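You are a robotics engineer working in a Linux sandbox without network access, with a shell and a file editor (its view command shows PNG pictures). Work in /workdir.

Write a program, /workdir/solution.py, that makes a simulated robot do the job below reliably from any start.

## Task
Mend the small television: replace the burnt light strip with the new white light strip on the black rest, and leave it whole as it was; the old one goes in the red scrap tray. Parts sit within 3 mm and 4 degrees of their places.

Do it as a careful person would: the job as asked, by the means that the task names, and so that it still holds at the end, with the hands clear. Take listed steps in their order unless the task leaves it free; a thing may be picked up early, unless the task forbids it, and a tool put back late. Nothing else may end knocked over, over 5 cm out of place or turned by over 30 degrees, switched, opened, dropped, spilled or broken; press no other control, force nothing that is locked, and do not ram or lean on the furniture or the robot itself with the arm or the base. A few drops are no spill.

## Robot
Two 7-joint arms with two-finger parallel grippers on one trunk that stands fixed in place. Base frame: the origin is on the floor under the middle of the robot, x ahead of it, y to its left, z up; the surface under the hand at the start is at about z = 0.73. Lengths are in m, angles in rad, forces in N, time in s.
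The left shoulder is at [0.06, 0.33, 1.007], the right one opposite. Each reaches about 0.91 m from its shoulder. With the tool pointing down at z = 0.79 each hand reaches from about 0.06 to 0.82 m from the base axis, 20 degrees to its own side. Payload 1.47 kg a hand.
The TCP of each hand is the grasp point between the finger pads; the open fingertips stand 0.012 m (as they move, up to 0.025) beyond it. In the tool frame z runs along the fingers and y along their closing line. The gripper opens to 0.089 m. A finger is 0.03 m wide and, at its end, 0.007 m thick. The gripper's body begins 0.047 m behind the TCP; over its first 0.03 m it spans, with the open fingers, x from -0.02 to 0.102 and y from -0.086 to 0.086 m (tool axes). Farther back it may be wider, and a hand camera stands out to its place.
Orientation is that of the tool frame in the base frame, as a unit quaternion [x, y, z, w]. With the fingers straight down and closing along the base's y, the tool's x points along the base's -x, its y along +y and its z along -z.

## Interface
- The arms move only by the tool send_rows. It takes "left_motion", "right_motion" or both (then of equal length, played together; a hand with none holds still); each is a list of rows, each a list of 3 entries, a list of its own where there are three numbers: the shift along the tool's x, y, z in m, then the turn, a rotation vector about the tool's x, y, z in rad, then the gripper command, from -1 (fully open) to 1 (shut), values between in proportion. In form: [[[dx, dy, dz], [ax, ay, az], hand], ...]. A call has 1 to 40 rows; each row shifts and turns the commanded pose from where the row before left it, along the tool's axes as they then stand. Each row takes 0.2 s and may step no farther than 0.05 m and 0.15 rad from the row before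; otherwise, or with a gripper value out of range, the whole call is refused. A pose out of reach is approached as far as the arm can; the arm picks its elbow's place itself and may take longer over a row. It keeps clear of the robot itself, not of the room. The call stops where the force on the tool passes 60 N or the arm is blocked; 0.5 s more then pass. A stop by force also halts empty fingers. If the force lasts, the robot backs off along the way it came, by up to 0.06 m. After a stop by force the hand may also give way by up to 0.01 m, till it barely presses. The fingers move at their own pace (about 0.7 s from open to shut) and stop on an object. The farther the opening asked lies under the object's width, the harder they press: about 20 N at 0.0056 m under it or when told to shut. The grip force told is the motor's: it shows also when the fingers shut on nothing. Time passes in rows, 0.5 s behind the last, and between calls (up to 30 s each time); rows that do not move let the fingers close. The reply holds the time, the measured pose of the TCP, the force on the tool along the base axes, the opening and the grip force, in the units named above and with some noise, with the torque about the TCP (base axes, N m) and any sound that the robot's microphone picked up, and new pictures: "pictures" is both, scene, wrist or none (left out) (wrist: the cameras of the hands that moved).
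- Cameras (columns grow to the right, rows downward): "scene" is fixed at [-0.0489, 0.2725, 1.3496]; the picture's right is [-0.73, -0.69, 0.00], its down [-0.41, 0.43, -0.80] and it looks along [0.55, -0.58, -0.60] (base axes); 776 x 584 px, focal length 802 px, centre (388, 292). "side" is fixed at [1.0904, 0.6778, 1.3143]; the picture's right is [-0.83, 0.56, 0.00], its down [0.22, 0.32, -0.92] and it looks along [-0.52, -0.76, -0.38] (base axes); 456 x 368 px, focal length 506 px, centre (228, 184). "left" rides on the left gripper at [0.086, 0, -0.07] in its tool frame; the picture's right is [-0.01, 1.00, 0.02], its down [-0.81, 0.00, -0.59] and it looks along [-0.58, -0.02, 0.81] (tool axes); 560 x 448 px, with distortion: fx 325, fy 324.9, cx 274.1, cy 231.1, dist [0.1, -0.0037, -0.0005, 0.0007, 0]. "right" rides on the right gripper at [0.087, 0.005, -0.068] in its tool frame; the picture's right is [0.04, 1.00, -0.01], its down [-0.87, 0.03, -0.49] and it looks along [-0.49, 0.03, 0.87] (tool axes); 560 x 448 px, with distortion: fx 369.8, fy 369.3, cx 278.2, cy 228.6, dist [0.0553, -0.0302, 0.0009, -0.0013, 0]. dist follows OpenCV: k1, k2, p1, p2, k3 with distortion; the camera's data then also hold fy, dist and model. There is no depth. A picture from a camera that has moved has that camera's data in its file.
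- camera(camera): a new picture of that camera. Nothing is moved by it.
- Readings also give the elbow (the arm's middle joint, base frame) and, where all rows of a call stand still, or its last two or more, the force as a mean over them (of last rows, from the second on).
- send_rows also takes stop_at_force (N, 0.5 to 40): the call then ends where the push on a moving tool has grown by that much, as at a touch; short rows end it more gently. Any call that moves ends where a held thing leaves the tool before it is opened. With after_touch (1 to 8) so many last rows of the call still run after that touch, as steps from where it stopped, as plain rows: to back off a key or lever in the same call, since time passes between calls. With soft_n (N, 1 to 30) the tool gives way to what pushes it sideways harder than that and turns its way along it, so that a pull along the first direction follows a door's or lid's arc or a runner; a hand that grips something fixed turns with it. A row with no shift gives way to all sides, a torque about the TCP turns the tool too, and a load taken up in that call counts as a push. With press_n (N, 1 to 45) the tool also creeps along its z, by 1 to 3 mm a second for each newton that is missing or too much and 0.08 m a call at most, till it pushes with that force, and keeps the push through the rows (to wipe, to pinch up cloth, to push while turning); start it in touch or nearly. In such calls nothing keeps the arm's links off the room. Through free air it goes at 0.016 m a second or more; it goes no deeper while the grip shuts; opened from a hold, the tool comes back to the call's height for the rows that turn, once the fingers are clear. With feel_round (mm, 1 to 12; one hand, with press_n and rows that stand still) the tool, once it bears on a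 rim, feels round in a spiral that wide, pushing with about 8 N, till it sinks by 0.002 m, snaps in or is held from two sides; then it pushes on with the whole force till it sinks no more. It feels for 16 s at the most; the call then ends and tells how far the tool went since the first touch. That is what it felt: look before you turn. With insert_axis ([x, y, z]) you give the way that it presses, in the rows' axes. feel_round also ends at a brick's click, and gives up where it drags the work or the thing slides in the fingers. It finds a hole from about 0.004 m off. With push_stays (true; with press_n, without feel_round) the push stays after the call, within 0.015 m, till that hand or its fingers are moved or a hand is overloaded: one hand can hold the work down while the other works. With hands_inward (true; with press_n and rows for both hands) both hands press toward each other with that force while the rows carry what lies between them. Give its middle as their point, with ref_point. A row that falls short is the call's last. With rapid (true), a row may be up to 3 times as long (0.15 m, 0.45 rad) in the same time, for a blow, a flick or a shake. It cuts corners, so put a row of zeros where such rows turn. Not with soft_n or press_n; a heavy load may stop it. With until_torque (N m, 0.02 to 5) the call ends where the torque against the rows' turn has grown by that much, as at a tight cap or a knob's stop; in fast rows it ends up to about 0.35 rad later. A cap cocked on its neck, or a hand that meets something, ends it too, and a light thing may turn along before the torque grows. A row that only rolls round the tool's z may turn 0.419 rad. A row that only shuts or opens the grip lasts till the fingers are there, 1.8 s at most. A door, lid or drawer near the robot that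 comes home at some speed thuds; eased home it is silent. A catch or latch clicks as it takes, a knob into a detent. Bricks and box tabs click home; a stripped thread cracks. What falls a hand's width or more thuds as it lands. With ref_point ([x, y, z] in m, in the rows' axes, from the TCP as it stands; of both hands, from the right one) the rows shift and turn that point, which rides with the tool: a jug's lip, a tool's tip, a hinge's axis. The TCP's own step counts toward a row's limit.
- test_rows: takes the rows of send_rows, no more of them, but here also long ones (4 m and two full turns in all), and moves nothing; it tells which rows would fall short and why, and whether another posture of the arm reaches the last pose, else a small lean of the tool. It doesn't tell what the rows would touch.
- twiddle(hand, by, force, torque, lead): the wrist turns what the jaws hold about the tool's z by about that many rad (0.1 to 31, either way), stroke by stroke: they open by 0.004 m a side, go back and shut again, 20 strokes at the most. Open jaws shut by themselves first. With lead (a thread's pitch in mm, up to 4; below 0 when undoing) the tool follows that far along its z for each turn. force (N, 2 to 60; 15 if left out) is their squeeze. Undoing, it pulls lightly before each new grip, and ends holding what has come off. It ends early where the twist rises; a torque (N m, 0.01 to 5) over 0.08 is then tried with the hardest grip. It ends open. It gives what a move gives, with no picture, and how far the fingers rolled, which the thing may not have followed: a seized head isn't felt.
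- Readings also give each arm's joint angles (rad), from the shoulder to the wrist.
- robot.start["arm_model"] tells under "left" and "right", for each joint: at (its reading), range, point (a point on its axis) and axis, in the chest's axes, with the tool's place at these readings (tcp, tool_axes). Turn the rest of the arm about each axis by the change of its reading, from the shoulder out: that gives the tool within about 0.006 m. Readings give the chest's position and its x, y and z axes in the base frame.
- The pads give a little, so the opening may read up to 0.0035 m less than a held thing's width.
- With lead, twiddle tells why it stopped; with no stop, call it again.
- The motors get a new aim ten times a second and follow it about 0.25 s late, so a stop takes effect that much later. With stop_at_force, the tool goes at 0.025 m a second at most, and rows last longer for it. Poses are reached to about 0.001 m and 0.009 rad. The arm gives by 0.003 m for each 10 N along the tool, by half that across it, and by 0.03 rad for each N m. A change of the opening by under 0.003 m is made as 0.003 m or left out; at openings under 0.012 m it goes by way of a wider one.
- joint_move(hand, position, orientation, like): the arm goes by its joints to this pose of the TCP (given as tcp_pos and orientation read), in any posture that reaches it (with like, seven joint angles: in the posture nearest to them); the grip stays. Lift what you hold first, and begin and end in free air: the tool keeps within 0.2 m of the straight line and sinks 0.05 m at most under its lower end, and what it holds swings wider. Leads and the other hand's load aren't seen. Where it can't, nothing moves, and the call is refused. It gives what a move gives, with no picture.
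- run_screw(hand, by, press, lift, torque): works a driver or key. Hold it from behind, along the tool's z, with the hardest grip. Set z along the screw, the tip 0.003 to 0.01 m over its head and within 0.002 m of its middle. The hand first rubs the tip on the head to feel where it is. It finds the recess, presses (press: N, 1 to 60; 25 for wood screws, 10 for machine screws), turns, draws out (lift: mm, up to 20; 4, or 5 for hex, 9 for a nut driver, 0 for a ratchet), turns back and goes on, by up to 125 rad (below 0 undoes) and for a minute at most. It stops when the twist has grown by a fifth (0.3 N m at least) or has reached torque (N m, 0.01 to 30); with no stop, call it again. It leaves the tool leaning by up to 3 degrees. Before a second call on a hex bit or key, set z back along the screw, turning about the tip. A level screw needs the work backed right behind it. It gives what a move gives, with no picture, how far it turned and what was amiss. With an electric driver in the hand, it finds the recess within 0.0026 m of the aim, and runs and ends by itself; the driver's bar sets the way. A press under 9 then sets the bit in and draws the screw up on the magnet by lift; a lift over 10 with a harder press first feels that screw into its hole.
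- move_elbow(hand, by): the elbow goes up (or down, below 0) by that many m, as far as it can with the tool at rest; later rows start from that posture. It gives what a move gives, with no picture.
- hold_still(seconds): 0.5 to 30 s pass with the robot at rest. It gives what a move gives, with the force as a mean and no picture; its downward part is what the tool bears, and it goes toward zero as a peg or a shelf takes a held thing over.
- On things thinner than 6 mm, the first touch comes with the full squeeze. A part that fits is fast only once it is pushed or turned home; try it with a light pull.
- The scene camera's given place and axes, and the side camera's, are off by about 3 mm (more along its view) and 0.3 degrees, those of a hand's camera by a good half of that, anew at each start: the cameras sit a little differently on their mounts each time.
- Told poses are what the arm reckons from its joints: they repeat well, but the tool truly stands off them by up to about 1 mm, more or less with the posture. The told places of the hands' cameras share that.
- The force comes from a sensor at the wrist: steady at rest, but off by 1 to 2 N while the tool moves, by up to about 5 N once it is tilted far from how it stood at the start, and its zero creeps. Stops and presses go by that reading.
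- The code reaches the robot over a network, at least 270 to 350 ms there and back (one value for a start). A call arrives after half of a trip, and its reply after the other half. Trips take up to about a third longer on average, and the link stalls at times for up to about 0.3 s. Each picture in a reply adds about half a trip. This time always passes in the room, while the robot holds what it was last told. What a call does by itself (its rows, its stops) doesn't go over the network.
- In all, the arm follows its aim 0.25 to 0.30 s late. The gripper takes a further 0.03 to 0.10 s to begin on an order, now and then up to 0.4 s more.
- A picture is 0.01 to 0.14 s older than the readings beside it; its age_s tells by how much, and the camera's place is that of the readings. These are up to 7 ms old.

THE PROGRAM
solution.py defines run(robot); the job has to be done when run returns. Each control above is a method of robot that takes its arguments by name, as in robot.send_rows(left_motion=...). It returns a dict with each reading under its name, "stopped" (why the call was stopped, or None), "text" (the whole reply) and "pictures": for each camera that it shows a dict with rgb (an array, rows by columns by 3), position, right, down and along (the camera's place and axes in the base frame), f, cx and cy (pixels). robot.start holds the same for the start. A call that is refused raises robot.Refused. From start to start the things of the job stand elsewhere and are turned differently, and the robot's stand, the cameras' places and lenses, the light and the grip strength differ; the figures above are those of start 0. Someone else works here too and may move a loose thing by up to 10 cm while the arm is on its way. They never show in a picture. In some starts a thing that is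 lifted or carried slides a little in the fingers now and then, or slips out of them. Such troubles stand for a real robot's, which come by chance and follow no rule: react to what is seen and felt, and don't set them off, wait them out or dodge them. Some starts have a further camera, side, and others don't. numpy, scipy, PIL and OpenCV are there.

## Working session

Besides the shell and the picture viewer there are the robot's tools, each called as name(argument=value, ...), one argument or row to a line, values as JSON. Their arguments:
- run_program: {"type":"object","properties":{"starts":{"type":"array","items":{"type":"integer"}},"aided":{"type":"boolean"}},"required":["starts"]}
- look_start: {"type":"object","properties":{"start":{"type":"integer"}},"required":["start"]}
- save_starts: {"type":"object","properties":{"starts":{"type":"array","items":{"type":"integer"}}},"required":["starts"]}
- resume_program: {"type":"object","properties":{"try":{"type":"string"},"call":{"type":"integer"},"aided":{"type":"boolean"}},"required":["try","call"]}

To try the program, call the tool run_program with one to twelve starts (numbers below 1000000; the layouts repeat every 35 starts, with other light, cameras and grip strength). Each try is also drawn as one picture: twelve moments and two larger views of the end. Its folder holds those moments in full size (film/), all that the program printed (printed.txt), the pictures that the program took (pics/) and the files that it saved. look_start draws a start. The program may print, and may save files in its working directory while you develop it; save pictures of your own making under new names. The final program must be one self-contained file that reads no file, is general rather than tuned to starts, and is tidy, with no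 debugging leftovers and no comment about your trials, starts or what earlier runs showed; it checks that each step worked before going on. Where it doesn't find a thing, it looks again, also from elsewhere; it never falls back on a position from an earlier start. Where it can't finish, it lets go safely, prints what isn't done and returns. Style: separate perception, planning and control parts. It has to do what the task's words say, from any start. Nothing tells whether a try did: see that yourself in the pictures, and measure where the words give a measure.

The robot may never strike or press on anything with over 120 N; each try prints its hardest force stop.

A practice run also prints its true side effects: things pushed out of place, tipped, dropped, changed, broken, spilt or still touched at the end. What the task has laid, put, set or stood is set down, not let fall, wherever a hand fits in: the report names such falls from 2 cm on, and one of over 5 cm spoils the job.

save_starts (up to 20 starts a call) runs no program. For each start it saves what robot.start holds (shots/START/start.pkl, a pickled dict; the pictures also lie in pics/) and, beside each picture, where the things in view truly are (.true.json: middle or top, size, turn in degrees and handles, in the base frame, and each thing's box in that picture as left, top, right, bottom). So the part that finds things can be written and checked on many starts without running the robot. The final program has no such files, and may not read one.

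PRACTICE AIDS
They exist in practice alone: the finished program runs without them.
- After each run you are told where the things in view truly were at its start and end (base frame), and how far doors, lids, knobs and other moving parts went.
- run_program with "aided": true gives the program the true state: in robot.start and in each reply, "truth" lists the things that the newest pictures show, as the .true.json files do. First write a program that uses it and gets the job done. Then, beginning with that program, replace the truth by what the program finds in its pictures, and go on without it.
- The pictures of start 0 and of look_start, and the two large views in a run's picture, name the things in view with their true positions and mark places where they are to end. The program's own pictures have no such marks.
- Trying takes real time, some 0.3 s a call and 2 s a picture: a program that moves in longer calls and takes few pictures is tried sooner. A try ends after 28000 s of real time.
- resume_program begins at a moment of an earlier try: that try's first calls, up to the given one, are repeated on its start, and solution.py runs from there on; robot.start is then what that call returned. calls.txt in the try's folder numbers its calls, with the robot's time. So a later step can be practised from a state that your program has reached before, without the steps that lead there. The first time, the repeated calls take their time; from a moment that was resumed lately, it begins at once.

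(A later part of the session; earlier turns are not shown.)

```bash
cd /workdir && cat src/70_job.py
```

```text
# =============================================================================
# The job
# =============================================================================

ATTEMPTS = 8    # at each step


class Repair(Worker):
    """Each step can be begun again from wherever a failed attempt has left the parts."""

    def __init__(self, robot):
        super().__init__(robot)
        self.survey = [View(picture, self.hands.tool(name), FULL_OPENING, self.hands.mount_errors[name])
                       if name in HANDS else View(picture) for name, picture in robot.start["pictures"].items()]
        self.latched = True
        self.side = None    # of the burnt strip

    def steps(self):
        return [("find the television", self.find_set),
                ("find the new strip and the scrap tray", self.find_loose_parts),
                ("take off the screen", self.take_off_screen),
                ("take off the diffuser", self.take_off_diffuser),
                ("tell which strip is burnt", self.find_burnt_strip),
                ("pull the first post", functools.partial(self.pull_post, 1)),
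                ("pull the second post", functools.partial(self.pull_post, -1)),
                ("put the burnt strip in the scrap tray", self.scrap_old_strip),
                ("fit the new strip", self.fit_new_strip),
                ("press on the first post", functools.partial(self.refit_post, 1)),
                ("press on the second post", functools.partial(self.refit_post, -1)),
                ("put back the diffuser", self.refit_diffuser),
                ("put back the screen", self.refit_screen)]

    # --- Surveying ---

    def find_set(self):
        sightings = [spot_screen(view, shift(0.55, 0, 0.79), 0.6) for view in self.survey]
        if not any(sightings):
            self.look_round()
            raise Trouble("no camera shows it")
        rough = max(filter(None, sightings), key=lambda sighting: sighting.support * sighting.share)
        self.use(Bench(rough.pose, rough.growth), self.survey)
        hand, tool = self.choose_view(self.bench.screen.corners(margin=0.04))
        views = [self.look_from(hand, tool)]
        aside = self.planner.sidestep(hand, self.bench.screen.corners(margin=0.015))
        if aside is not None:
            views.append(self.look_from(hand, aside))
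        exact = measure_screen(views, rough.pose) if aside is not None else None
        if exact is None or exact.share < 0.92 - 0.05 * len(self.planner.vain_eyes):    # a lamp's glare can spoil an edge
            self.survey = views + [self.look("scene")]
            self.planner.vain_eyes.append(views[0].eye)
            raise Trouble("it can't be measured from here")
        self.survey += views + [self.look("scene")]
        self.use(Bench(exact.pose, exact.growth), self.survey)

    def look_round(self):
        """Begin the survey afresh, with both hands a little higher and turned."""
        for hand in HANDS:
            unwinding = np.sign(self.hands.joints(hand)[6]) * SIDE[hand]
            self.hands.move(hand, raised(self.hands.aims[hand], 0.02) @ turn(Z, 0.8 * unwinding))
        self.survey = [self.look(camera) for camera in ("scene", *HANDS)]

    def find_loose_parts(self):
        bench = self.bench
        for part, rest_height in ((bench.new_strip, 0.012), (bench.tray, 0.0)):
            near = raised(bench.on_table(part, bench.case.pose @ shift(-0.1)), rest_height)
            for views in ([view for view in self.survey if view.tool is not None], self.survey[:1]):
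                if part.pose is None:
                    part.pose = self.scan(part, views, near, 0.4, leniency=0.05)
            if part.pose is None:
                self.locate(part)

    # --- Taking apart ---

    def take_off_screen(self):
        bench, screen = self.bench, self.bench.screen
        if self.latched:
            self.unlatch_screen()
        elif bench.diffuser.pose is not None:    # the screen may have dragged it along
            view = self.view_of(bench.diffuser.corners(margin=0.05))
            view.hide(screen.corners(margin=0.01))
            self.track(bench.diffuser, view, radius=0.08)
        for side in (1, -1):
            if not self.planner.parking(screen):
                beside = bench.on_table(screen, bench.case.pose @ shift(-0.05, side * 0.3))
                self.survey.append(self.view_of(screen.corners(beside, margin=0.04)))
                self.use(bench, self.survey)
        _, _, place = self.pick(screen, lambda: self.planner.parking(screen))
        if overlap(screen.corners(), bench.case.corners()):
            self.latched = not self.lift_off()
            if self.latched:
                raise Trouble("its catch still holds")
            bench.put_in_set(bench.diffuser, shift(z=bench.diffuser.seat_height))
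        self.set_down(place)

    def unlatch_screen(self):
        screen = self.bench.screen
        hand, _, prop, outward = required(self.planner.pry(), "the hands can't get at it")
        self.travel(OTHER[hand], screen.pose @ approach_to(prop, outward)[0], 0.0)
        _, _, prop, outward = self.pick(screen, self.planner.pry)
        self.latched = not self.pry(prop, outward)
        self.let_go()
        if self.latched:
            raise Trouble("its catch doesn't let go")

    def take_off_diffuser(self):
        diffuser, screen = self.bench.diffuser, self.bench.screen
        if not overlap(diffuser.corners(), screen.corners()):
            self.inspect(screen)
        _, _, place = self.pick(diffuser, lambda: self.planner.parking(diffuser))
        self.set_down(place)

    def find_burnt_strip(self):
        bench, case = self.bench, self.bench.case
        view = self.inspect(case)
        redness = {side: bench.old_strip.shade([view], case.pose @ case.seat(side), REDNESS) for side in (-1, 1)}
        self.side = max(redness, key=redness.get)
        if not redness[self.side] > redness[-self.side] + 0.1:
            self.planner.vain_eyes.append(view.eye)
            raise Trouble("both strips look alike from here")
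        bench.put_in_set(bench.old_strip, case.seat(self.side))
        bench.put_in_set(case.strip, case.seat(-self.side))
        for (side, end), post in bench.posts.items():
            bench.put_in_set(post, case.pin(side, end))

    def pull_post(self, end):
        case, post = self.bench.case, self.bench.posts[self.side, end]
        if tilt_of(post.pose) > 0.1:
            self.stand_up(post, case.pose @ case.lane(end))
        self.pick(post, lambda: self.planner.grip(post, case.pose @ case.lane(end)))
        if not self.twist_off():
            raise Trouble("it doesn't come off")
        hand = self.set_down(case.pose @ case.lane(end))
        if not self.track(case, self.look(hand)):    # the twisting may have turned it
            self.inspect(case)
        self.bench.put_in_set(post, inverse(case.pose) @ post.pose)

    def scrap_old_strip(self):
        strip, tray = self.bench.old_strip, self.bench.tray

        def place():
            return facing(raised(tray.pose, -tray.depth - strip.bottom), strip.pose)

        if self.is_scrapped():
            return
        hand, _ = self.pick(strip, lambda: self.planner.grip(strip, place()))
        self.bench.case.filled_seats = (-self.side,)
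        self.carry(place())
        view = self.look(hand)
        view.hide(strip.corners(margin=0.003))
        if not self.track(tray, view, partly=True):
            self.locate(tray)
        self.set_down(place())
        if not self.is_scrapped():
            raise Trouble("it doesn't lie in the tray")

    def is_scrapped(self):
        strip, tray = self.bench.old_strip, self.bench.tray
        self.inspect(tray)
        if strip not in self.bench.in_set:
            self.inspect(strip)
        return tray.covers(strip.corners()) and strip.corners()[:, 2].max() < tray.pose[2, 3] + 0.003

    # --- Putting together ---

    def fit_new_strip(self):
        strip, case = self.bench.new_strip, self.bench.case
        seat = case.seat(self.side)
        strip.pose = facing(strip.pose, case.pose)
        self.inspect(case)
        hand, _ = self.pick(strip, lambda: self.planner.grip(strip, case.pose @ seat))
        strip.outline_shows = False
        with self.or_put_back():
            self.carry(case.pose @ seat)
            self.see_held(self.look(hand))
            self.insert(seat, case.pin_height, slack=0.0025, camera=hand)
        self.leave_in_seat(seat, hand)
        case.filled_seats = (-1, 1)

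    def refit_post(self, end):
        case, post = self.bench.case, self.bench.posts[self.side, end]
        pin = case.pin(self.side, end)
        if tilt_of(post.pose) > 0.1 or not post.covers((case.pose @ case.lane(end))[:3, 3]):
            self.pull_post(end)
        self.pick(post, lambda: self.planner.grip(post, case.pose @ pin))
        with self.or_put_back():
            self.carry(case.pose @ pin)
            if not self.feel_in(pin, case.pin_height, slack=case.pin_height - 0.0012):
                self.lower(case.pose @ pin)    # a tight post resists from the very top of its pin
            self.twist_on()
        self.release()
        self.bench.put_in_set(post, pin)

    def refit_diffuser(self):
        diffuser = self.bench.diffuser
        if not self.is_seated(diffuser, or_else=self.take_off_diffuser):
            self.refit_panel(diffuser, self.bench.case, diffuser.seat_height, slack=0.003)

    def refit_screen(self):
        screen, diffuser = self.bench.screen, self.bench.diffuser
        if not self.is_seated(screen, or_else=self.take_off_screen):
            self.refit_panel(screen, diffuser, screen.seat_height - diffuser.seat_height, slack=0.004)
        if not self.push_home(screen, -screen.depth * Z):
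            self.take_off_screen()
            raise Trouble("it doesn't click")

    def is_seated(self, panel, or_else):
        """Whether a panel lies in its seat. If it lies amiss on the case, `or_else` is done."""
        case, seat = self.bench.case, shift(z=panel.seat_height)
        if overlap(panel.corners(), case.corners()):
            self.inspect(panel)
            if lies_at(panel, case.pose @ seat):
                self.bench.put_in_set(panel, seat)
                return True
            or_else()
        return False

    def refit_panel(self, panel, base, height, slack):
        """Lay a panel into its seat, at this height on a base. The other hand's camera sees first the base and then
        the held panel from one and the same pose, so that its errors drop out."""
        planned = raised(base.pose, height)
        hand, grip = required(self.planner.grip(panel, planned), f"no hand can get at the {panel.name}")
        self.travel(hand, raised(panel.pose @ grip, HOVER), open_width(panel))
        both = np.vstack([base.corners(margin=0.005), panel.corners(raised(planned, 0.025), margin=0.005)])
        carrying = self.planner.carry_room(hand, panel, grip, [planned, raised(planned, 0.03)])
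        watcher, lookout = self.choose_view(both, [OTHER[hand]], carrying)
        view = self.look_from(watcher, lookout)
        self.planner.vain_eyes.append(view.eye)    # should this attempt fail
        if not self.track(base, view):
            self.locate(base)
        place = raised(level(base.pose[:3, 3], yaw_of(base.pose)), height)
        if difference(place, planned)[0] > 0.012:
            raise Trouble(f"the {base.name} has been moved")
        seat = inverse(self.bench.case.pose) @ place
        self.pick(panel, lambda: self.planner.grip(panel, place, hands=[hand]))
        with self.or_put_back():
            self.carry(place)
            self.see_held(self.look_from(watcher, lookout))
            self.insert(seat, -panel.bottom - height, slack, watcher)
        self.leave_in_seat(seat, watcher)


def run(robot):
    repair = Repair(robot)
    steps = repair.steps()
    for index, (name, step) in enumerate(steps):
        repair.planner.forget_attempts()
        for _ in range(ATTEMPTS):
            try:
                step()
                break
            except (Trouble, robot.Refused) as trouble:
                print(f"Couldn't {name}: {trouble}.")
                repair.stand_back()
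        else:
            print("Not done:", "; ".join(name for name, _ in steps[index:]))
            return
    repair.stand_back()
```

```bash
cd /workdir && cat src/40_planning.py
```

```text
# =============================================================================
# Planning
# =============================================================================

YAWS = np.radians(np.arange(0, 360, 22.5))
TRAVEL_HEIGHT = 0.12     # of an empty hand above the table
HOVER = 0.06             # of a hand above its grip, for a last look
WRIST = -0.247 * Z       # in the tool frame
ARM_GAP = 0.015          # between the balls that cover the two arms
NOTHING = np.zeros((0, 4))
STATION_RINGS = (0.22, 0.22), (0.3, 0.34), (0.38, 0.18), (0.48, 0.36), (0.55, 0.2)    # reach and height


def cheapest(options, further_cost):
    """Of (cost, option) pairs, the option with the least cost plus further cost; None if all are infinite."""
    best, least = None, np.inf
    for cost, option in sorted(options, key=lambda pair: pair[0]):
        if cost >= least:
            break
        total = cost + further_cost(option)
        if total < least:
            best, least = option, total
    return best


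def gap_between(balls, others):
    return (cdist(balls[:, :3], others[:, :3]) - balls[:, 3:] - others[:, 3]).min(initial=np.inf)


def rim_of(points):
    """Points along the four sides of the level rectangle that encloses these points at their top."""
    corners = np.insert(cv2.boxPoints(cv2.minAreaRect(np.float32(points[:, :2]))), 2, points[:, 2].max(), axis=1)
    return np.linspace(corners, np.roll(corners, 1, 0), 6, axis=1).reshape(-1, 3)


def hidden_share(eye, rim, balls):
    """How much of a rim the balls hide from an eye: of its long or of its short sides, whichever is more."""
    rays, middles = rim - eye, balls[:, :3] - eye
    along = middles @ unit(rays).T
    hits = (np.sum(middles ** 2, 1)[:, None] - along ** 2 < balls[:, 3:] ** 2) & (along > 0) & (balls[:, 2:3] > rim[0, 2] + 0.01)
    return hits.any(0).reshape(2, 2, -1).mean((0, 2)).max()


def overlap(corners, others):
    """Whether two convex bodies overlap as seen from above."""
    outlines = (cv2.convexHull(np.float32(1000 * points[:, :2])) for points in (corners, others))
    return cv2.intersectConvexConvex(*outlines)[0] > 0


class Arm:
    """One arm's kinematics. Postures are kept inside the joints' ranges, with the elbow up."""
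    RANGE = np.array([(-2.3, 2.3), (-1.5, 1.9), (-1, 1), (0.55, 3.1), (-1.9, 1.9), (-0.45, 2.55), (-2.75, 2.75)])
    USED_JOINTS = [0, 1, 3, 4, 5, 6]

    def __init__(self, start, hand):
        model = start["arm_model"][hand]
        chest = pose_of(np.transpose(start["chest axes"]), start["chest position"])
        self.told_joints = np.array(model["at"])
        self.points, self.axes = apply(chest, model["point"]), unit(np.array(model["axis"]) @ chest[:3, :3].T)
        self.told_tool = chest @ pose_of(Rotation.from_matrix(np.transpose(model["tool_axes"])).as_matrix(), model["tcp"])
        self.shoulder, self.side = self.points[0], SIDE[hand]

    def chain(self, joints):
        """The tool's pose, and a point and the direction of each joint's axis."""
        moved, points, axes = np.eye(4), [], []
        for point, axis, angle in zip(self.points, self.axes, joints - self.told_joints):
            points.append(apply(moved, point))
            axes.append(moved[:3, :3] @ axis)
            rotation = cv2.Rodrigues(axis * angle)[0]
            moved = moved @ pose_of(rotation, point - rotation @ point)
        return moved @ self.told_tool, np.array(points), np.array(axes)

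    def leeway(self, joints):
        return min(np.min(joints - self.RANGE[:, 0]), np.min(self.RANGE[:, 1] - joints))

    def posture(self, tool):
        """Joint angles that reach this pose, or None."""
        wrist = apply(tool, WRIST) - self.shoulder
        if np.linalg.norm(wrist) > 0.72:
            return None
        bearing, sign = np.arctan2(wrist[1], wrist[0]), np.sign(self.axes[0, 2])
        roll = (bearing - yaw_of(tool)) % (2 * np.pi) - np.pi
        joints = np.array([sign * bearing, 0.4, 0, 1.8, 0, 1.0, sign * roll])
        for _ in range(18):
            reached, points, axes = self.chain(joints)
            error = np.append(tool[:3, 3] - reached[:3, 3], 0.3 * rotation_vector(tool @ inverse(reached)))
            if np.linalg.norm(error) < 2e-4:
                joints = (joints + np.pi) % (2 * np.pi) - np.pi
                return joints if self.leeway(joints) > 0 else None
            jacobian = np.hstack([np.cross(axes, reached[:3, 3] - points), 0.3 * axes])[self.USED_JOINTS]
            step = np.linalg.solve(jacobian @ jacobian.T + 1e-5 * np.eye(6), jacobian @ error)
            joints[self.USED_JOINTS] += step * min(1, 0.5 / np.abs(step).max())
        return None

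    def skeleton(self, joints):
        """Points along the middle of the links, which bulge outward at the elbow and before the wrist."""
        tool, points, axes = self.chain(joints)
        wrist, (elbow_out, back, wrist_out) = points[5], self.side * axes[3:6]
        return np.array([points[0], points[2], points[3] + 0.07 * elbow_out, wrist + 0.3 * back, wrist + 0.17 * back,
                         wrist + 0.03 * back + 0.07 * wrist_out, wrist - 0.025 * wrist_out,
                         apply(tool, WRIST), apply(tool, -0.17 * Z)])

    def balls(self, joints, opening):
        """Rows of x, y, z and radius that cover the hand and the links."""
        skeleton = self.skeleton(joints)
        links = np.vstack([np.linspace(start, end, 2 + int(np.linalg.norm(end - start) / 0.05))
                           for start, end in zip(skeleton, skeleton[1:])])
        hand = apply(self.chain(joints)[0], hand_points(round(opening, 3), 0.03))
        return np.vstack([np.insert(hand, 3, 0.012, axis=1), np.insert(links, 3, 0.06, axis=1)])


def open_width(part):
    """How far the fingers open to go round a part."""
    return round(part.grip_width + (0.022 if isinstance(part, Panel) else 0.014), 3)


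def pinch(part, spot, yaw, lean, rise):
    """Fingers round a spot of a part, down to its height. Leaning ones take it nearer to their lower corner,
    where their end has risen by `rise`."""
    inset = np.clip(rise / max(abs(np.sin(lean)), 1e-9), 0.005, FINGER_HALF_WIDTH)
    contact = shift(np.sign(lean) * (inset - FINGER_HALF_WIDTH), 0, tip_length(part.grip_width))
    return shift(*spot) @ raised(downward(yaw, lean), inset * abs(np.sin(lean))) @ inverse(contact)


def grips(part):
    """Ways to hold a part, as (cost, the tool's pose in the part's frame)."""
    if isinstance(part, Panel):    # by the middle of a long side of its frame
        for side, yaw, lean, y in itertools.product((-1, 1), (-np.pi / 2, np.pi / 2), (0, -0.12, 0.12), (0, -0.02, 0.02)):
            spot = side * (part.half[0] - part.rim / 2), y, 0.0015 - part.depth
            yield 0.3 * (side > 0) + 4 * abs(lean) + 30 * abs(y), pinch(part, spot, yaw, lean, 1)
        return
    gap, rise = (0.0002, 0.0012) if isinstance(part, Strip) else (0.0045, 0.002)    # a strip by its middle lens
    for yaw, lean in itertools.product(YAWS, np.radians([0, 8, -8, 16, -16, 24, -24, 32, 40])):
        yield abs(lean) + 0.3 * abs(np.cos(yaw)), pinch(part, gap * Z, yaw, lean, rise)


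def pries(screen, case):
    """Ways to pry the screen off, as (cost, grip, prop, the propped wall's normal) in the screen's frame.

    One hand grips the frame in a near corner. The other, shut and slanting, presses its fingertips against
    the case's wall just below, so that their friction holds the case down.
    """
    fingertips = box_corners((-FINGER_HALF_WIDTH, FINGER_HALF_WIDTH), (-0.007, 0.007), (tip_length(0.0),))
    for corner, axis, lean, roll, swing, slant in itertools.product(
            (-X - Y, -X + Y), (X, Y), (0, -0.12, -0.24), (-1, 1), np.linspace(-0.75, 0.75, 7), (0.87, 0.75)):
        outward = corner * axis
        yaw = np.arctan2(outward[1], outward[0])
        spot = corner * np.append(screen.half - screen.rim / 2, 0) - outward * (screen.rim / 2 + FINGER_HALF_WIDTH + 0.003)
        grip = pinch(screen, spot + (0.0015 - screen.depth) * Z, yaw, lean, 1)
        slanted = turn(Z, yaw + swing) @ turn(Y, slant) @ downward(roll * np.pi / 2)
        tips = apply(slanted, fingertips)
        foremost = tips[tips @ outward < np.min(tips @ outward) + 1e-4].mean(0)
        contact = corner * np.append(case.half, 0) - 0.014 * (corner - outward) + (screen.bottom - 0.006) * Z
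        cost = 0.05 * abs(outward[0]) - lean + 0.25 * abs(swing) - 0.5 * slant
        yield cost, grip, shift(*contact - foremost) @ slanted, outward


def approach_to(prop, outward):
    """Where the propping hand waits, and from where it feels for the wall."""
    return shift(*0.1 * outward + 0.08 * Z) @ prop, shift(*0.008 * outward) @ prop


@dataclass
class Route:
    """Straight up to `leave`, by the joints through the (pose, posture) stations, and straight on to the target."""
    leave: np.ndarray
    stations: list
    swept: np.ndarray


class Planner:
    """Chooses poses and paths. `state` tells the hands' joints, poses and openings and is only read."""

    def __init__(self, start, state):
        self.state, self.bench = state, None
        self.arms = {hand: Arm(start, hand) for hand in HANDS}
        self.cameras = {hand: View(start["pictures"][hand]) for hand in HANDS}
        self.known_open = np.vstack([self.body(hand)[:, :2] for hand in HANDS])
        self.bounds = self.wall = self.stations = None
        self.vain_eyes, self.tried_grips = [], []    # of the step at hand: a further attempt looks and grips elsewhere

    def forget_attempts(self):
        self.vain_eyes, self.tried_grips = [], []

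    def use(self, bench):
        """The hands keep over the mat and where the robot has been; the links keep off the wall at the mat's end."""
        self.bench = bench
        i, j = np.nonzero(bench.bare_mat)
        mat = np.vstack([np.column_stack([bench.grid.xs[i], bench.grid.ys[j]]), bench.case.corners(margin=0.03)[:, :2]])
        hull = ConvexHull(np.vstack([self.known_open, mat]))
        self.known_open, self.bounds = hull.points[hull.vertices], hull.equations
        yaw = np.radians((cv2.minAreaRect(np.float32(1000 * mat))[2] + 45) % 90 - 45)
        to_wall = np.array([np.sin(yaw), -np.cos(yaw)])
        self.wall = to_wall, max(np.max(mat @ to_wall) + 0.035, self.arms["right"].shoulder[:2] @ to_wall + 0.071)
        self.stations = {hand: list(self.spread_stations(hand, yaw)) for hand in HANDS}

    def spread_stations(self, hand, ahead):
        """(pose, posture) pairs well above the table, from the outside inward, to wait at or to pass through."""
        for bearing, (reach, height), roll in itertools.product(
                ahead + np.radians(np.arange(75, -46, -15)) * SIDE[hand], STATION_RINGS, (1, 2, 3)):
            tool = (level((*self.arms[hand].shoulder[:2], self.bench.table + height), bearing)
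                    @ shift(reach) @ downward(roll * np.pi / 2))
            posture = self.posture(hand, tool) if tool[0, 3] > 0.2 and self.has_room(tool, FULL_OPENING, 0.02) else None
            if posture is not None:
                yield tool, posture

    def out_of_bounds(self, points):
        return np.max(points[:, :2] @ self.bounds[:, :2].T + self.bounds[:, 2])

    def wall_gap(self, hand, joints):
        to_wall, limit = self.wall
        return limit - np.max(self.arms[hand].skeleton(joints)[:, :2] @ to_wall)

    def posture(self, hand, tool):
        """Joint angles that reach this pose with room to spare, also from the trunk and the other shoulder; or None."""
        wrist = apply(tool, WRIST)[:2]
        if np.linalg.norm(wrist) < 0.2 or np.linalg.norm(wrist - self.arms[OTHER[hand]].shoulder[:2]) < 0.25:
            return None
        joints = self.arms[hand].posture(tool)
        fine = joints is not None and self.arms[hand].leeway(joints) > 0.12 and self.wall_gap(hand, joints) > 0
        return joints if fine else None

    def body(self, hand):
        return self.arms[hand].balls(self.state.joints(hand), self.state.opening(hand))

    def bodies_at(self, hand, tools, opening):
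        arm = self.arms[hand]
        postures = [arm.posture(tool) for tool in tools]
        return np.vstack([arm.balls(self.state.joints(hand) if joints is None else joints, opening) for joints in postures])

    def effort(self, hand, *tools):
        """A small cost for going to these poses in turn, and for nearness to the wall; infinite if one is out of reach."""
        joints, cost = self.state.joints(hand), 0.0
        for index, tool in enumerate(tools):
            posture = self.posture(hand, tool)
            if posture is None or (index and abs(posture[6] - joints[6]) > 2.5):
                return np.inf
            joints, cost = posture, cost + self.swing_cost(hand, joints, posture)
        return cost

    def swing_cost(self, hand, joints, posture):
        return 0.015 * np.abs(posture - joints).sum() + 2 * max(0.0, 0.025 - self.wall_gap(hand, posture))

    def station_gaps(self, hand, room):
        """(gap, pose, posture) of each station, with the gap that an arm waiting there leaves to a room."""
        for tool, posture in self.stations[hand]:
            yield gap_between(self.arms[hand].balls(posture, self.state.opening(hand)), room), tool, posture

    def crowding(self, hand, room):
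        """A cost if the other arm has to leave this room; infinite if it has nowhere to go."""
        if gap_between(room, self.body(OTHER[hand])) > 2 * ARM_GAP:
            return 0.0
        return next((cost for least, cost in ((0.11, 0.05), (0.05, 0.3))
                     if any(gap > least for gap, _, _ in self.station_gaps(OTHER[hand], room))), np.inf)

    def has_room(self, tool, opening, margin, ignoring=()):
        """Whether a hand stays off the table, the parts, the walls and the leaflet that leans behind the set."""
        points = apply(tool, hand_points(round(opening, 3), 0.006 if margin < 0.005 else 0.015))
        case, heights = self.bench.case, points[:, 2] - self.bench.table
        behind = apply(inverse(case.pose), points)[:, 0] - case.half[0]
        if heights.min() < margin or np.any(behind > 0.7 * heights) or self.out_of_bounds(points) > 0.08:
            return False
        for part in self.bench.placed_parts():
            if part not in ignoring:
                local = apply(inverse(part.pose), points[heights < 0.12 + margin])
                blocks = (grown(block, margin).T for block in part.blocks())
                if any(np.all((local > low) & (local < high), 1).any() for low, high in blocks):
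                    return False
        return True

    def swing_room(self, hand, postures, opening, obstacle):
        """Balls that cover an arm as it swings through these postures; None if it would meet something.
        An arm that is already near the wall or the obstacle only mustn't get nearer."""
        arm = self.arms[hand]
        swept = [arm.balls(postures[0], opening)]
        least_wall_gap = min(-0.008, self.wall_gap(hand, postures[0]) - 0.002)
< truncated lines 278-281 >
...rm.balls(joints, opening))
                if (gap_between(swept[-1], obstacle) < least_gap or self.wall_gap(hand, joints) < least_wall_gap
                        or not self.has_room(arm.chain(joints)[0], opening, 0.02)):
                    return None
        return np.vstack(swept[1:])

    def route(self, hand, target, opening, obstacle=NOTHING, detours=True):
        """An empty hand's way to a pose: straight, else in one swing above the parts, else in two. None if blocked."""
        start, opening = self.state.tool(hand), round(opening, 3)
        arrived = self.bodies_at(hand, [target], opening)
        if gap_between(arrived, obstacle) < ARM_GAP:
            return None
        if self.is_near(hand, target):
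            line = steps_between(start, target, 9)
            swept = self.bodies_at(hand, line[1::2], opening)
            if (self.effort(hand, *line[1::2]) < np.inf and all(self.has_room(tool, opening, 0.005) for tool in line)
                    and gap_between(swept, obstacle) > ARM_GAP):
                return Route(start, [], swept)
        leave, arm = self.aloft(start, opening), self.arms[hand]
        first, last = arm.posture(leave), arm.posture(self.aloft(target, opening))
        if last is None:
            return None
        if first is None or difference(start, leave)[0] < 0.005:
            first = self.state.joints(hand)
        for vias in itertools.chain([[]], self.detours(hand, first, last) if detours else []):
            swept = self.swing_room(hand, [first, *vias, last], opening, obstacle)
            if swept is not None:
                stations = [(arm.chain(joints)[0], joints) for joints in (*vias, last)]
                return Route(leave, stations, np.vstack([swept, arrived]))
        return None

    def is_near(self, hand, target):
        """Whether a pose is near enough for a straight line; on a long one the elbow drifts sideways."""
        posture = self.posture(hand, target)
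        if posture is None:
            return False
        change = np.abs(posture - self.state.joints(hand))
        return change.sum() < 2.7 and (change[[0, 2]].sum() < 0.3 or difference(self.state.tool(hand), target)[0] < 0.07)

    def aloft(self, tool, opening):
        lowest = apply(tool, hand_points(round(opening, 3), 0.03))[:, 2].min()
        return raised(tool, max(0, self.bench.table + TRAVEL_HEIGHT - lowest))

    def detours(self, hand, first, last):
        """Lists of postures to pass through, the shortest first: a station, or the arm drawn aside, up or in."""
        options = [[posture] for _, posture in self.stations[hand]]
        for aside, (shoulder, elbow) in itertools.product((0, -0.3, 0.3, -0.6, 0.6), ((0, 0), (-0.3, 0), (-0.45, 0.45), (0, -0.3))):
            drawn = np.array([aside, shoulder, 0, elbow, 0, -shoulder - elbow, 0])
            options += [[first + drawn], [last + drawn], [first + drawn, last + drawn]]
        yield from sorted((vias for vias in options if min(map(self.arms[hand].leeway, vias)) > 0),
                          key=lambda vias: np.linalg.norm(np.diff([first, *vias, last], axis=0), axis=1).sum())

    def waiting_pose(self, hand, swept):
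        """Where a hand can best wait while the other arm sweeps this room; None if it can't do better than it stands."""
        opening, other, now = self.state.opening(hand), self.body(OTHER[hand]), gap_between(self.body(hand), swept)
        options = [(self.swing_cost(hand, self.state.joints(hand), posture) - min(gap, 0.1) - 20 * min(gap, 2 * ARM_GAP), tool)
                   for gap, tool, posture in self.station_gaps(hand, swept) if gap > now + 0.005]
        for detours in (False, True):
            for _, tool in sorted(options, key=lambda option: option[0])[:8 if detours else None]:
                if self.route(hand, tool, opening, other, detours):
                    return tool
        return None

    def resting_pose(self, hand):
        """A station high above the table, ahead of the hand's shoulder and a little away from the wall."""
        ahead, joints = self.arms[hand].shoulder + (0.3, 0.06, 0.1), self.state.joints(hand)
        return min(self.stations[hand], key=lambda station: np.linalg.norm(station[0][:3, 3] - ahead)
                   + self.swing_cost(hand, joints, station[1]))[0]

    def viewpoint(self, hands, points, obstacle=NOTHING, unlike=()):
        """A hand, and its pose, whose camera has a clear view of the points from nearby and from other sides than `unlike`."""
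        middle, rim, options = points.mean(0), rim_of(points), []
        for hand in hands:
            mount, fingers = self.state.mounts[hand], finger_balls(self.state.opening(hand))
            in_the_way = np.vstack([obstacle, self.body(OTHER[hand])])
            for yaw, lean, upward in itertools.product(YAWS, (0, 0.35, -0.25, -0.5, 0.7, 1.0), (0.12, 0.3)):
                turned = downward(yaw, lean) @ mount
                sight = turned[:3, :3] @ unit(np.array([0, -upward, 1]))
                repeat = sum(max(0, sight @ unit(middle - eye) - 0.8) for eye in (*unlike, *self.vain_eyes))
                cameras = ((away, pose_of(turned[:3, :3], middle - away * sight)) for away in np.arange(0.17, 0.65, 0.025))
                framing = (pair for pair in cameras if self.cameras[hand].frames(points, pair[1]))
                for away, camera in itertools.islice(framing, 0, 12, 2):
                    tool = camera @ inverse(mount)
                    balls = np.vstack([in_the_way, np.column_stack([apply(tool, fingers[:, :3]), fingers[:, 3]])])
                    hidden = hidden_share(camera[:3, 3], rim, balls)
                    options.append((away + 0.4 * (1 + sight[2]) + 2 * repeat + 1.5 * hidden ** 2, (hand, tool)))

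        def further_cost(option):
            hand, tool = option
            effort, opening = self.effort(hand, tool), self.state.opening(hand)
            if effort == np.inf or not self.has_room(tool, opening, 0.025) or self.posture(hand, self.aloft(tool, opening)) is None:
                return np.inf
            body, across = self.bodies_at(hand, [tool], opening), max(0, -SIDE[hand] * apply(tool, WRIST)[1])
            return effort + 0.5 * across + 2 * self.crowding(hand, body) if gap_between(body, obstacle) > 2 * ARM_GAP else np.inf
        return cheapest(options, further_cost)

    def sidestep(self, hand, points):
        """A pose, turned as the hand is now but well away, from which its camera still takes in the points."""
        def further_cost(tool):
            fine = self.cameras[hand].frames(points, tool @ self.state.mounts[hand]) and self.has_room(tool, FULL_OPENING, 0.04)
            if not fine:
                return np.inf
            return self.effort(hand, tool) + 0.2 * self.crowding(hand, self.bodies_at(hand, [tool], FULL_OPENING))
        directions = unit(box_corners(*[(-1, 0, 1)] * 3))
        return cheapest([(-length, shift(*length * direction) @ self.state.tool(hand))
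                         for length in (0.18, 0.14, 0.1) for direction in directions if direction.any()], further_cost)

    def grip_effort(self, hand, part, grip, places):
        """The cost of holding a part by this grip where it is and at the other places."""
        poses, opening = (part.pose, *places), open_width(part)
        effort = self.effort(hand, *(tool for pose in poses for tool in (self.aloft(pose @ grip, opening), pose @ grip)))
        if effort == np.inf or not all(self.has_room(pose @ grip, opening, 0.001, [part]) for pose in poses):
            return np.inf
        tool = part.pose @ grip
        repeats = sum(difference(tool, tried)[0] < 0.015 and abs(tool[:3, 1] @ tried[:3, 1]) > 0.9 for tried in self.tried_grips)
        room = np.vstack([self.carry_room(hand, part, grip, [pose]) for pose in poses])
        return effort + 0.25 * repeats + self.crowding(hand, room)

    def grip(self, part, *places, hands=HANDS):
        """The hand and the grip with which to bring a part to these places, or None."""
        options = [(cost, (hand, grip)) for cost, grip in grips(part) for hand in hands]
        return cheapest(options, lambda option: self.grip_effort(option[0], part, option[1], places))

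    def righting(self, post, place):
        """The hand, the grip and the pose with which to stand a toppled post in a place, or None.
        The hand may not turn far enough, but a post that leans a little tips onto its foot by itself."""
        above = inverse(post.pose) @ level(apply(post.pose, post.middle), yaw_of(post.pose))
        holds = [(hand, above @ downward(yaw, lean) @ shift(aside, 0, 0.003 - tip_length(post.grip_width))) for hand, yaw, lean, aside
                 in itertools.product(HANDS, (0, np.pi), np.radians(np.arange(-24, 49, 8)), (-0.009, 0, 0.009))]
        holds = [(hand, grip) for hand, grip in holds if self.grip_effort(hand, post, grip, []) < np.inf]
        goals = [(4 * tilt ** 2, level(place[:3, 3] + 0.002 * Z, yaw_of(post.pose) + yaw) @ turn_about(post.half[0] * X, Y, tilt))
                 for tilt in (0, 0.25, 0.45, 0.6) for yaw in np.linspace(-2.4, 2.4, 13)]
        return cheapest([(cost, (*hold, goal)) for cost, goal in goals for hold in holds],
                        lambda option: 0.1 * self.grip_effort(option[0], post, option[1], option[2:]))

    def fingertip_on(self, part, spot):
        """A hand, and its pose in the part's frame, that puts its shut fingertips on a spot; or None."""
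        options = [(abs(lean), (hand, shift(*spot) @ downward(yaw, lean) @ shift(z=-tip_length(0.0))))
                   for hand, yaw, lean in itertools.product(HANDS, YAWS, (0, 0.2, -0.2, 0.4))]

        def further_cost(option):
            hand, tool = option[0], part.pose @ option[1]
            effort = self.effort(hand, self.aloft(tool, 0.0), tool)
            fine = effort < np.inf and self.has_room(tool, 0.0, 0.005, [part])
            return effort + self.crowding(hand, self.bodies_at(hand, [tool], 0.0)) if fine else np.inf
        return cheapest(options, further_cost)

    def pry(self):
        """The pulling hand, its grip, the other hand's prop and the propped wall's normal; or None."""
        screen = self.bench.screen

        def further_cost(option):
            hand, grip, prop, outward = option
            waiting, near = (screen.pose @ pose for pose in approach_to(prop, outward))
            effort = self.effort(OTHER[hand], self.aloft(waiting, 0.0), waiting, near)
            if effort == np.inf or not all(self.has_room(tool, 0.0, 0.001) for tool in (waiting, raised(near, -0.008))):
                return np.inf
            puller = self.bodies_at(hand, [screen.pose @ grip], open_width(screen))
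            gaps = [gap_between(puller, self.bodies_at(OTHER[hand], [tool], 0.0)) for tool in (waiting, near)]
            fine = gaps[0] > 2 * ARM_GAP and gaps[1] > -0.015    # the hands' balls are generous
            return effort + self.grip_effort(hand, screen, grip, []) if fine else np.inf
        return cheapest([(cost, (hand, *way)) for cost, *way in pries(screen, self.bench.case) for hand in HANDS], further_cost)

    def parking_places(self, part):
        """(cost, pose) of the bare places where a panel fits. Other things stand close round the mat, so its edge is shunned."""
        bench, places = self.bench, []
        free = bench.bare.copy()
        for other in bench.placed_parts():
            if other is not part:
                cells = np.column_stack(bench.grid.cells(other.corners(margin=0.005))[::-1])
                cv2.fillConvexPoly(free, cv2.convexHull(cells.astype(np.int32)), 0)
        room, room_on_mat = (bench.grid.inset(area) for area in (free, bench.bare_mat))
        footprint = box_surface((*part.box()[:2], (0, 0)), 0.012)[::2]
        for x, y, yaw in itertools.product(np.arange(-0.2, 0.11, 0.025), np.arange(-0.45, 0.46, 0.01), np.linspace(-1.56, 1.56, 13)):
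            pose = bench.on_table(part, bench.case.pose @ level((x, y, 0), yaw))
            cells = bench.grid.cells(apply(pose, footprint))
            if room[cells].min() > 0.008:
                merit = 4 * min(room[cells].min(), 0.04) + 15 * min(room_on_mat[cells].min(), 0.03) + bench.bare_mat[cells].mean()
                places.append((np.hypot(x, y) + 0.1 * abs(yaw) - merit, pose))
        return places

    def parking(self, part):
        """The hand, the grip and the place with which to lay a panel aside, or None. The diffuser may go onto the screen."""
        bench, places = self.bench, self.parking_places(part)
        if part is bench.diffuser:
            places.append((-2.0, raised(bench.on_table(bench.screen, bench.screen.pose), -part.bottom)))
        holds = [(cost, hand, grip) for hand, (cost, grip) in itertools.product(HANDS, grips(part))
                 if self.grip_effort(hand, part, grip, []) < np.inf]
        options = [(cost + place_cost, (hand, grip, place)) for place_cost, place in places for cost, hand, grip in holds]
        return cheapest(options, lambda option: 0.3 * self.grip_effort(option[0], part, option[1], option[2:]))

    def carry_path(self, part, goal):
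        """A held part's poses on a way that skims what lies below and ends just above the goal."""
        case, (length, angle) = self.bench.case, difference(part.pose, goal)
        poses = steps_between(part.pose, goal, int(max(length / 0.025, angle / 0.1)) + 1)
        back = case.pose[:3, 0]    # no corner may swing out toward the leaflet
        reaches = np.array([np.max(part.corners(pose) @ back) for pose in poses])
        excess = np.maximum(reaches - np.linspace(reaches[0], reaches[-1], len(poses)), 0)
        poses = [shift(*-amount * back) @ pose for pose, amount in zip(poses, excess)]
        others = [other.corners() for other in self.bench.placed_parts() if other is not part]
        tops = np.array([max([self.bench.table + 0.012] + [corners[:, 2].max() for corners in others
                                                           if overlap(part.corners(pose, 0.03), corners)])
                         for pose in poses])
        tops = np.minimum(np.maximum.accumulate(tops), np.maximum.accumulate(tops[::-1])[::-1])
        if isinstance(part, Post) and case.covers(part.corners()):    # it only has to clear the pins and the lenses
            tops[:] = case.pose[2, 3] - case.depth + 0.005
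        clearance = 0.025 if isinstance(part, Panel) else 0.01    # a panel may sag in the grip
        return [raised(pose, top + clearance - part.corners(pose)[:, 2].min()) for pose, top in zip(poses, tops)]

    def carry_room(self, hand, part, grip, path):
        """Balls that cover the arm and its load along a path."""
        stations = path[::3] + path[-1:]
        load = np.vstack([apply(pose, box_surface(part.box(), 0.04)) for pose in stations])
        arm = self.bodies_at(hand, [pose @ grip for pose in stations + [raised(path[-1], HOVER)]], open_width(part))
        return np.vstack([arm, np.insert(load, 3, 0.02, axis=1)])
```

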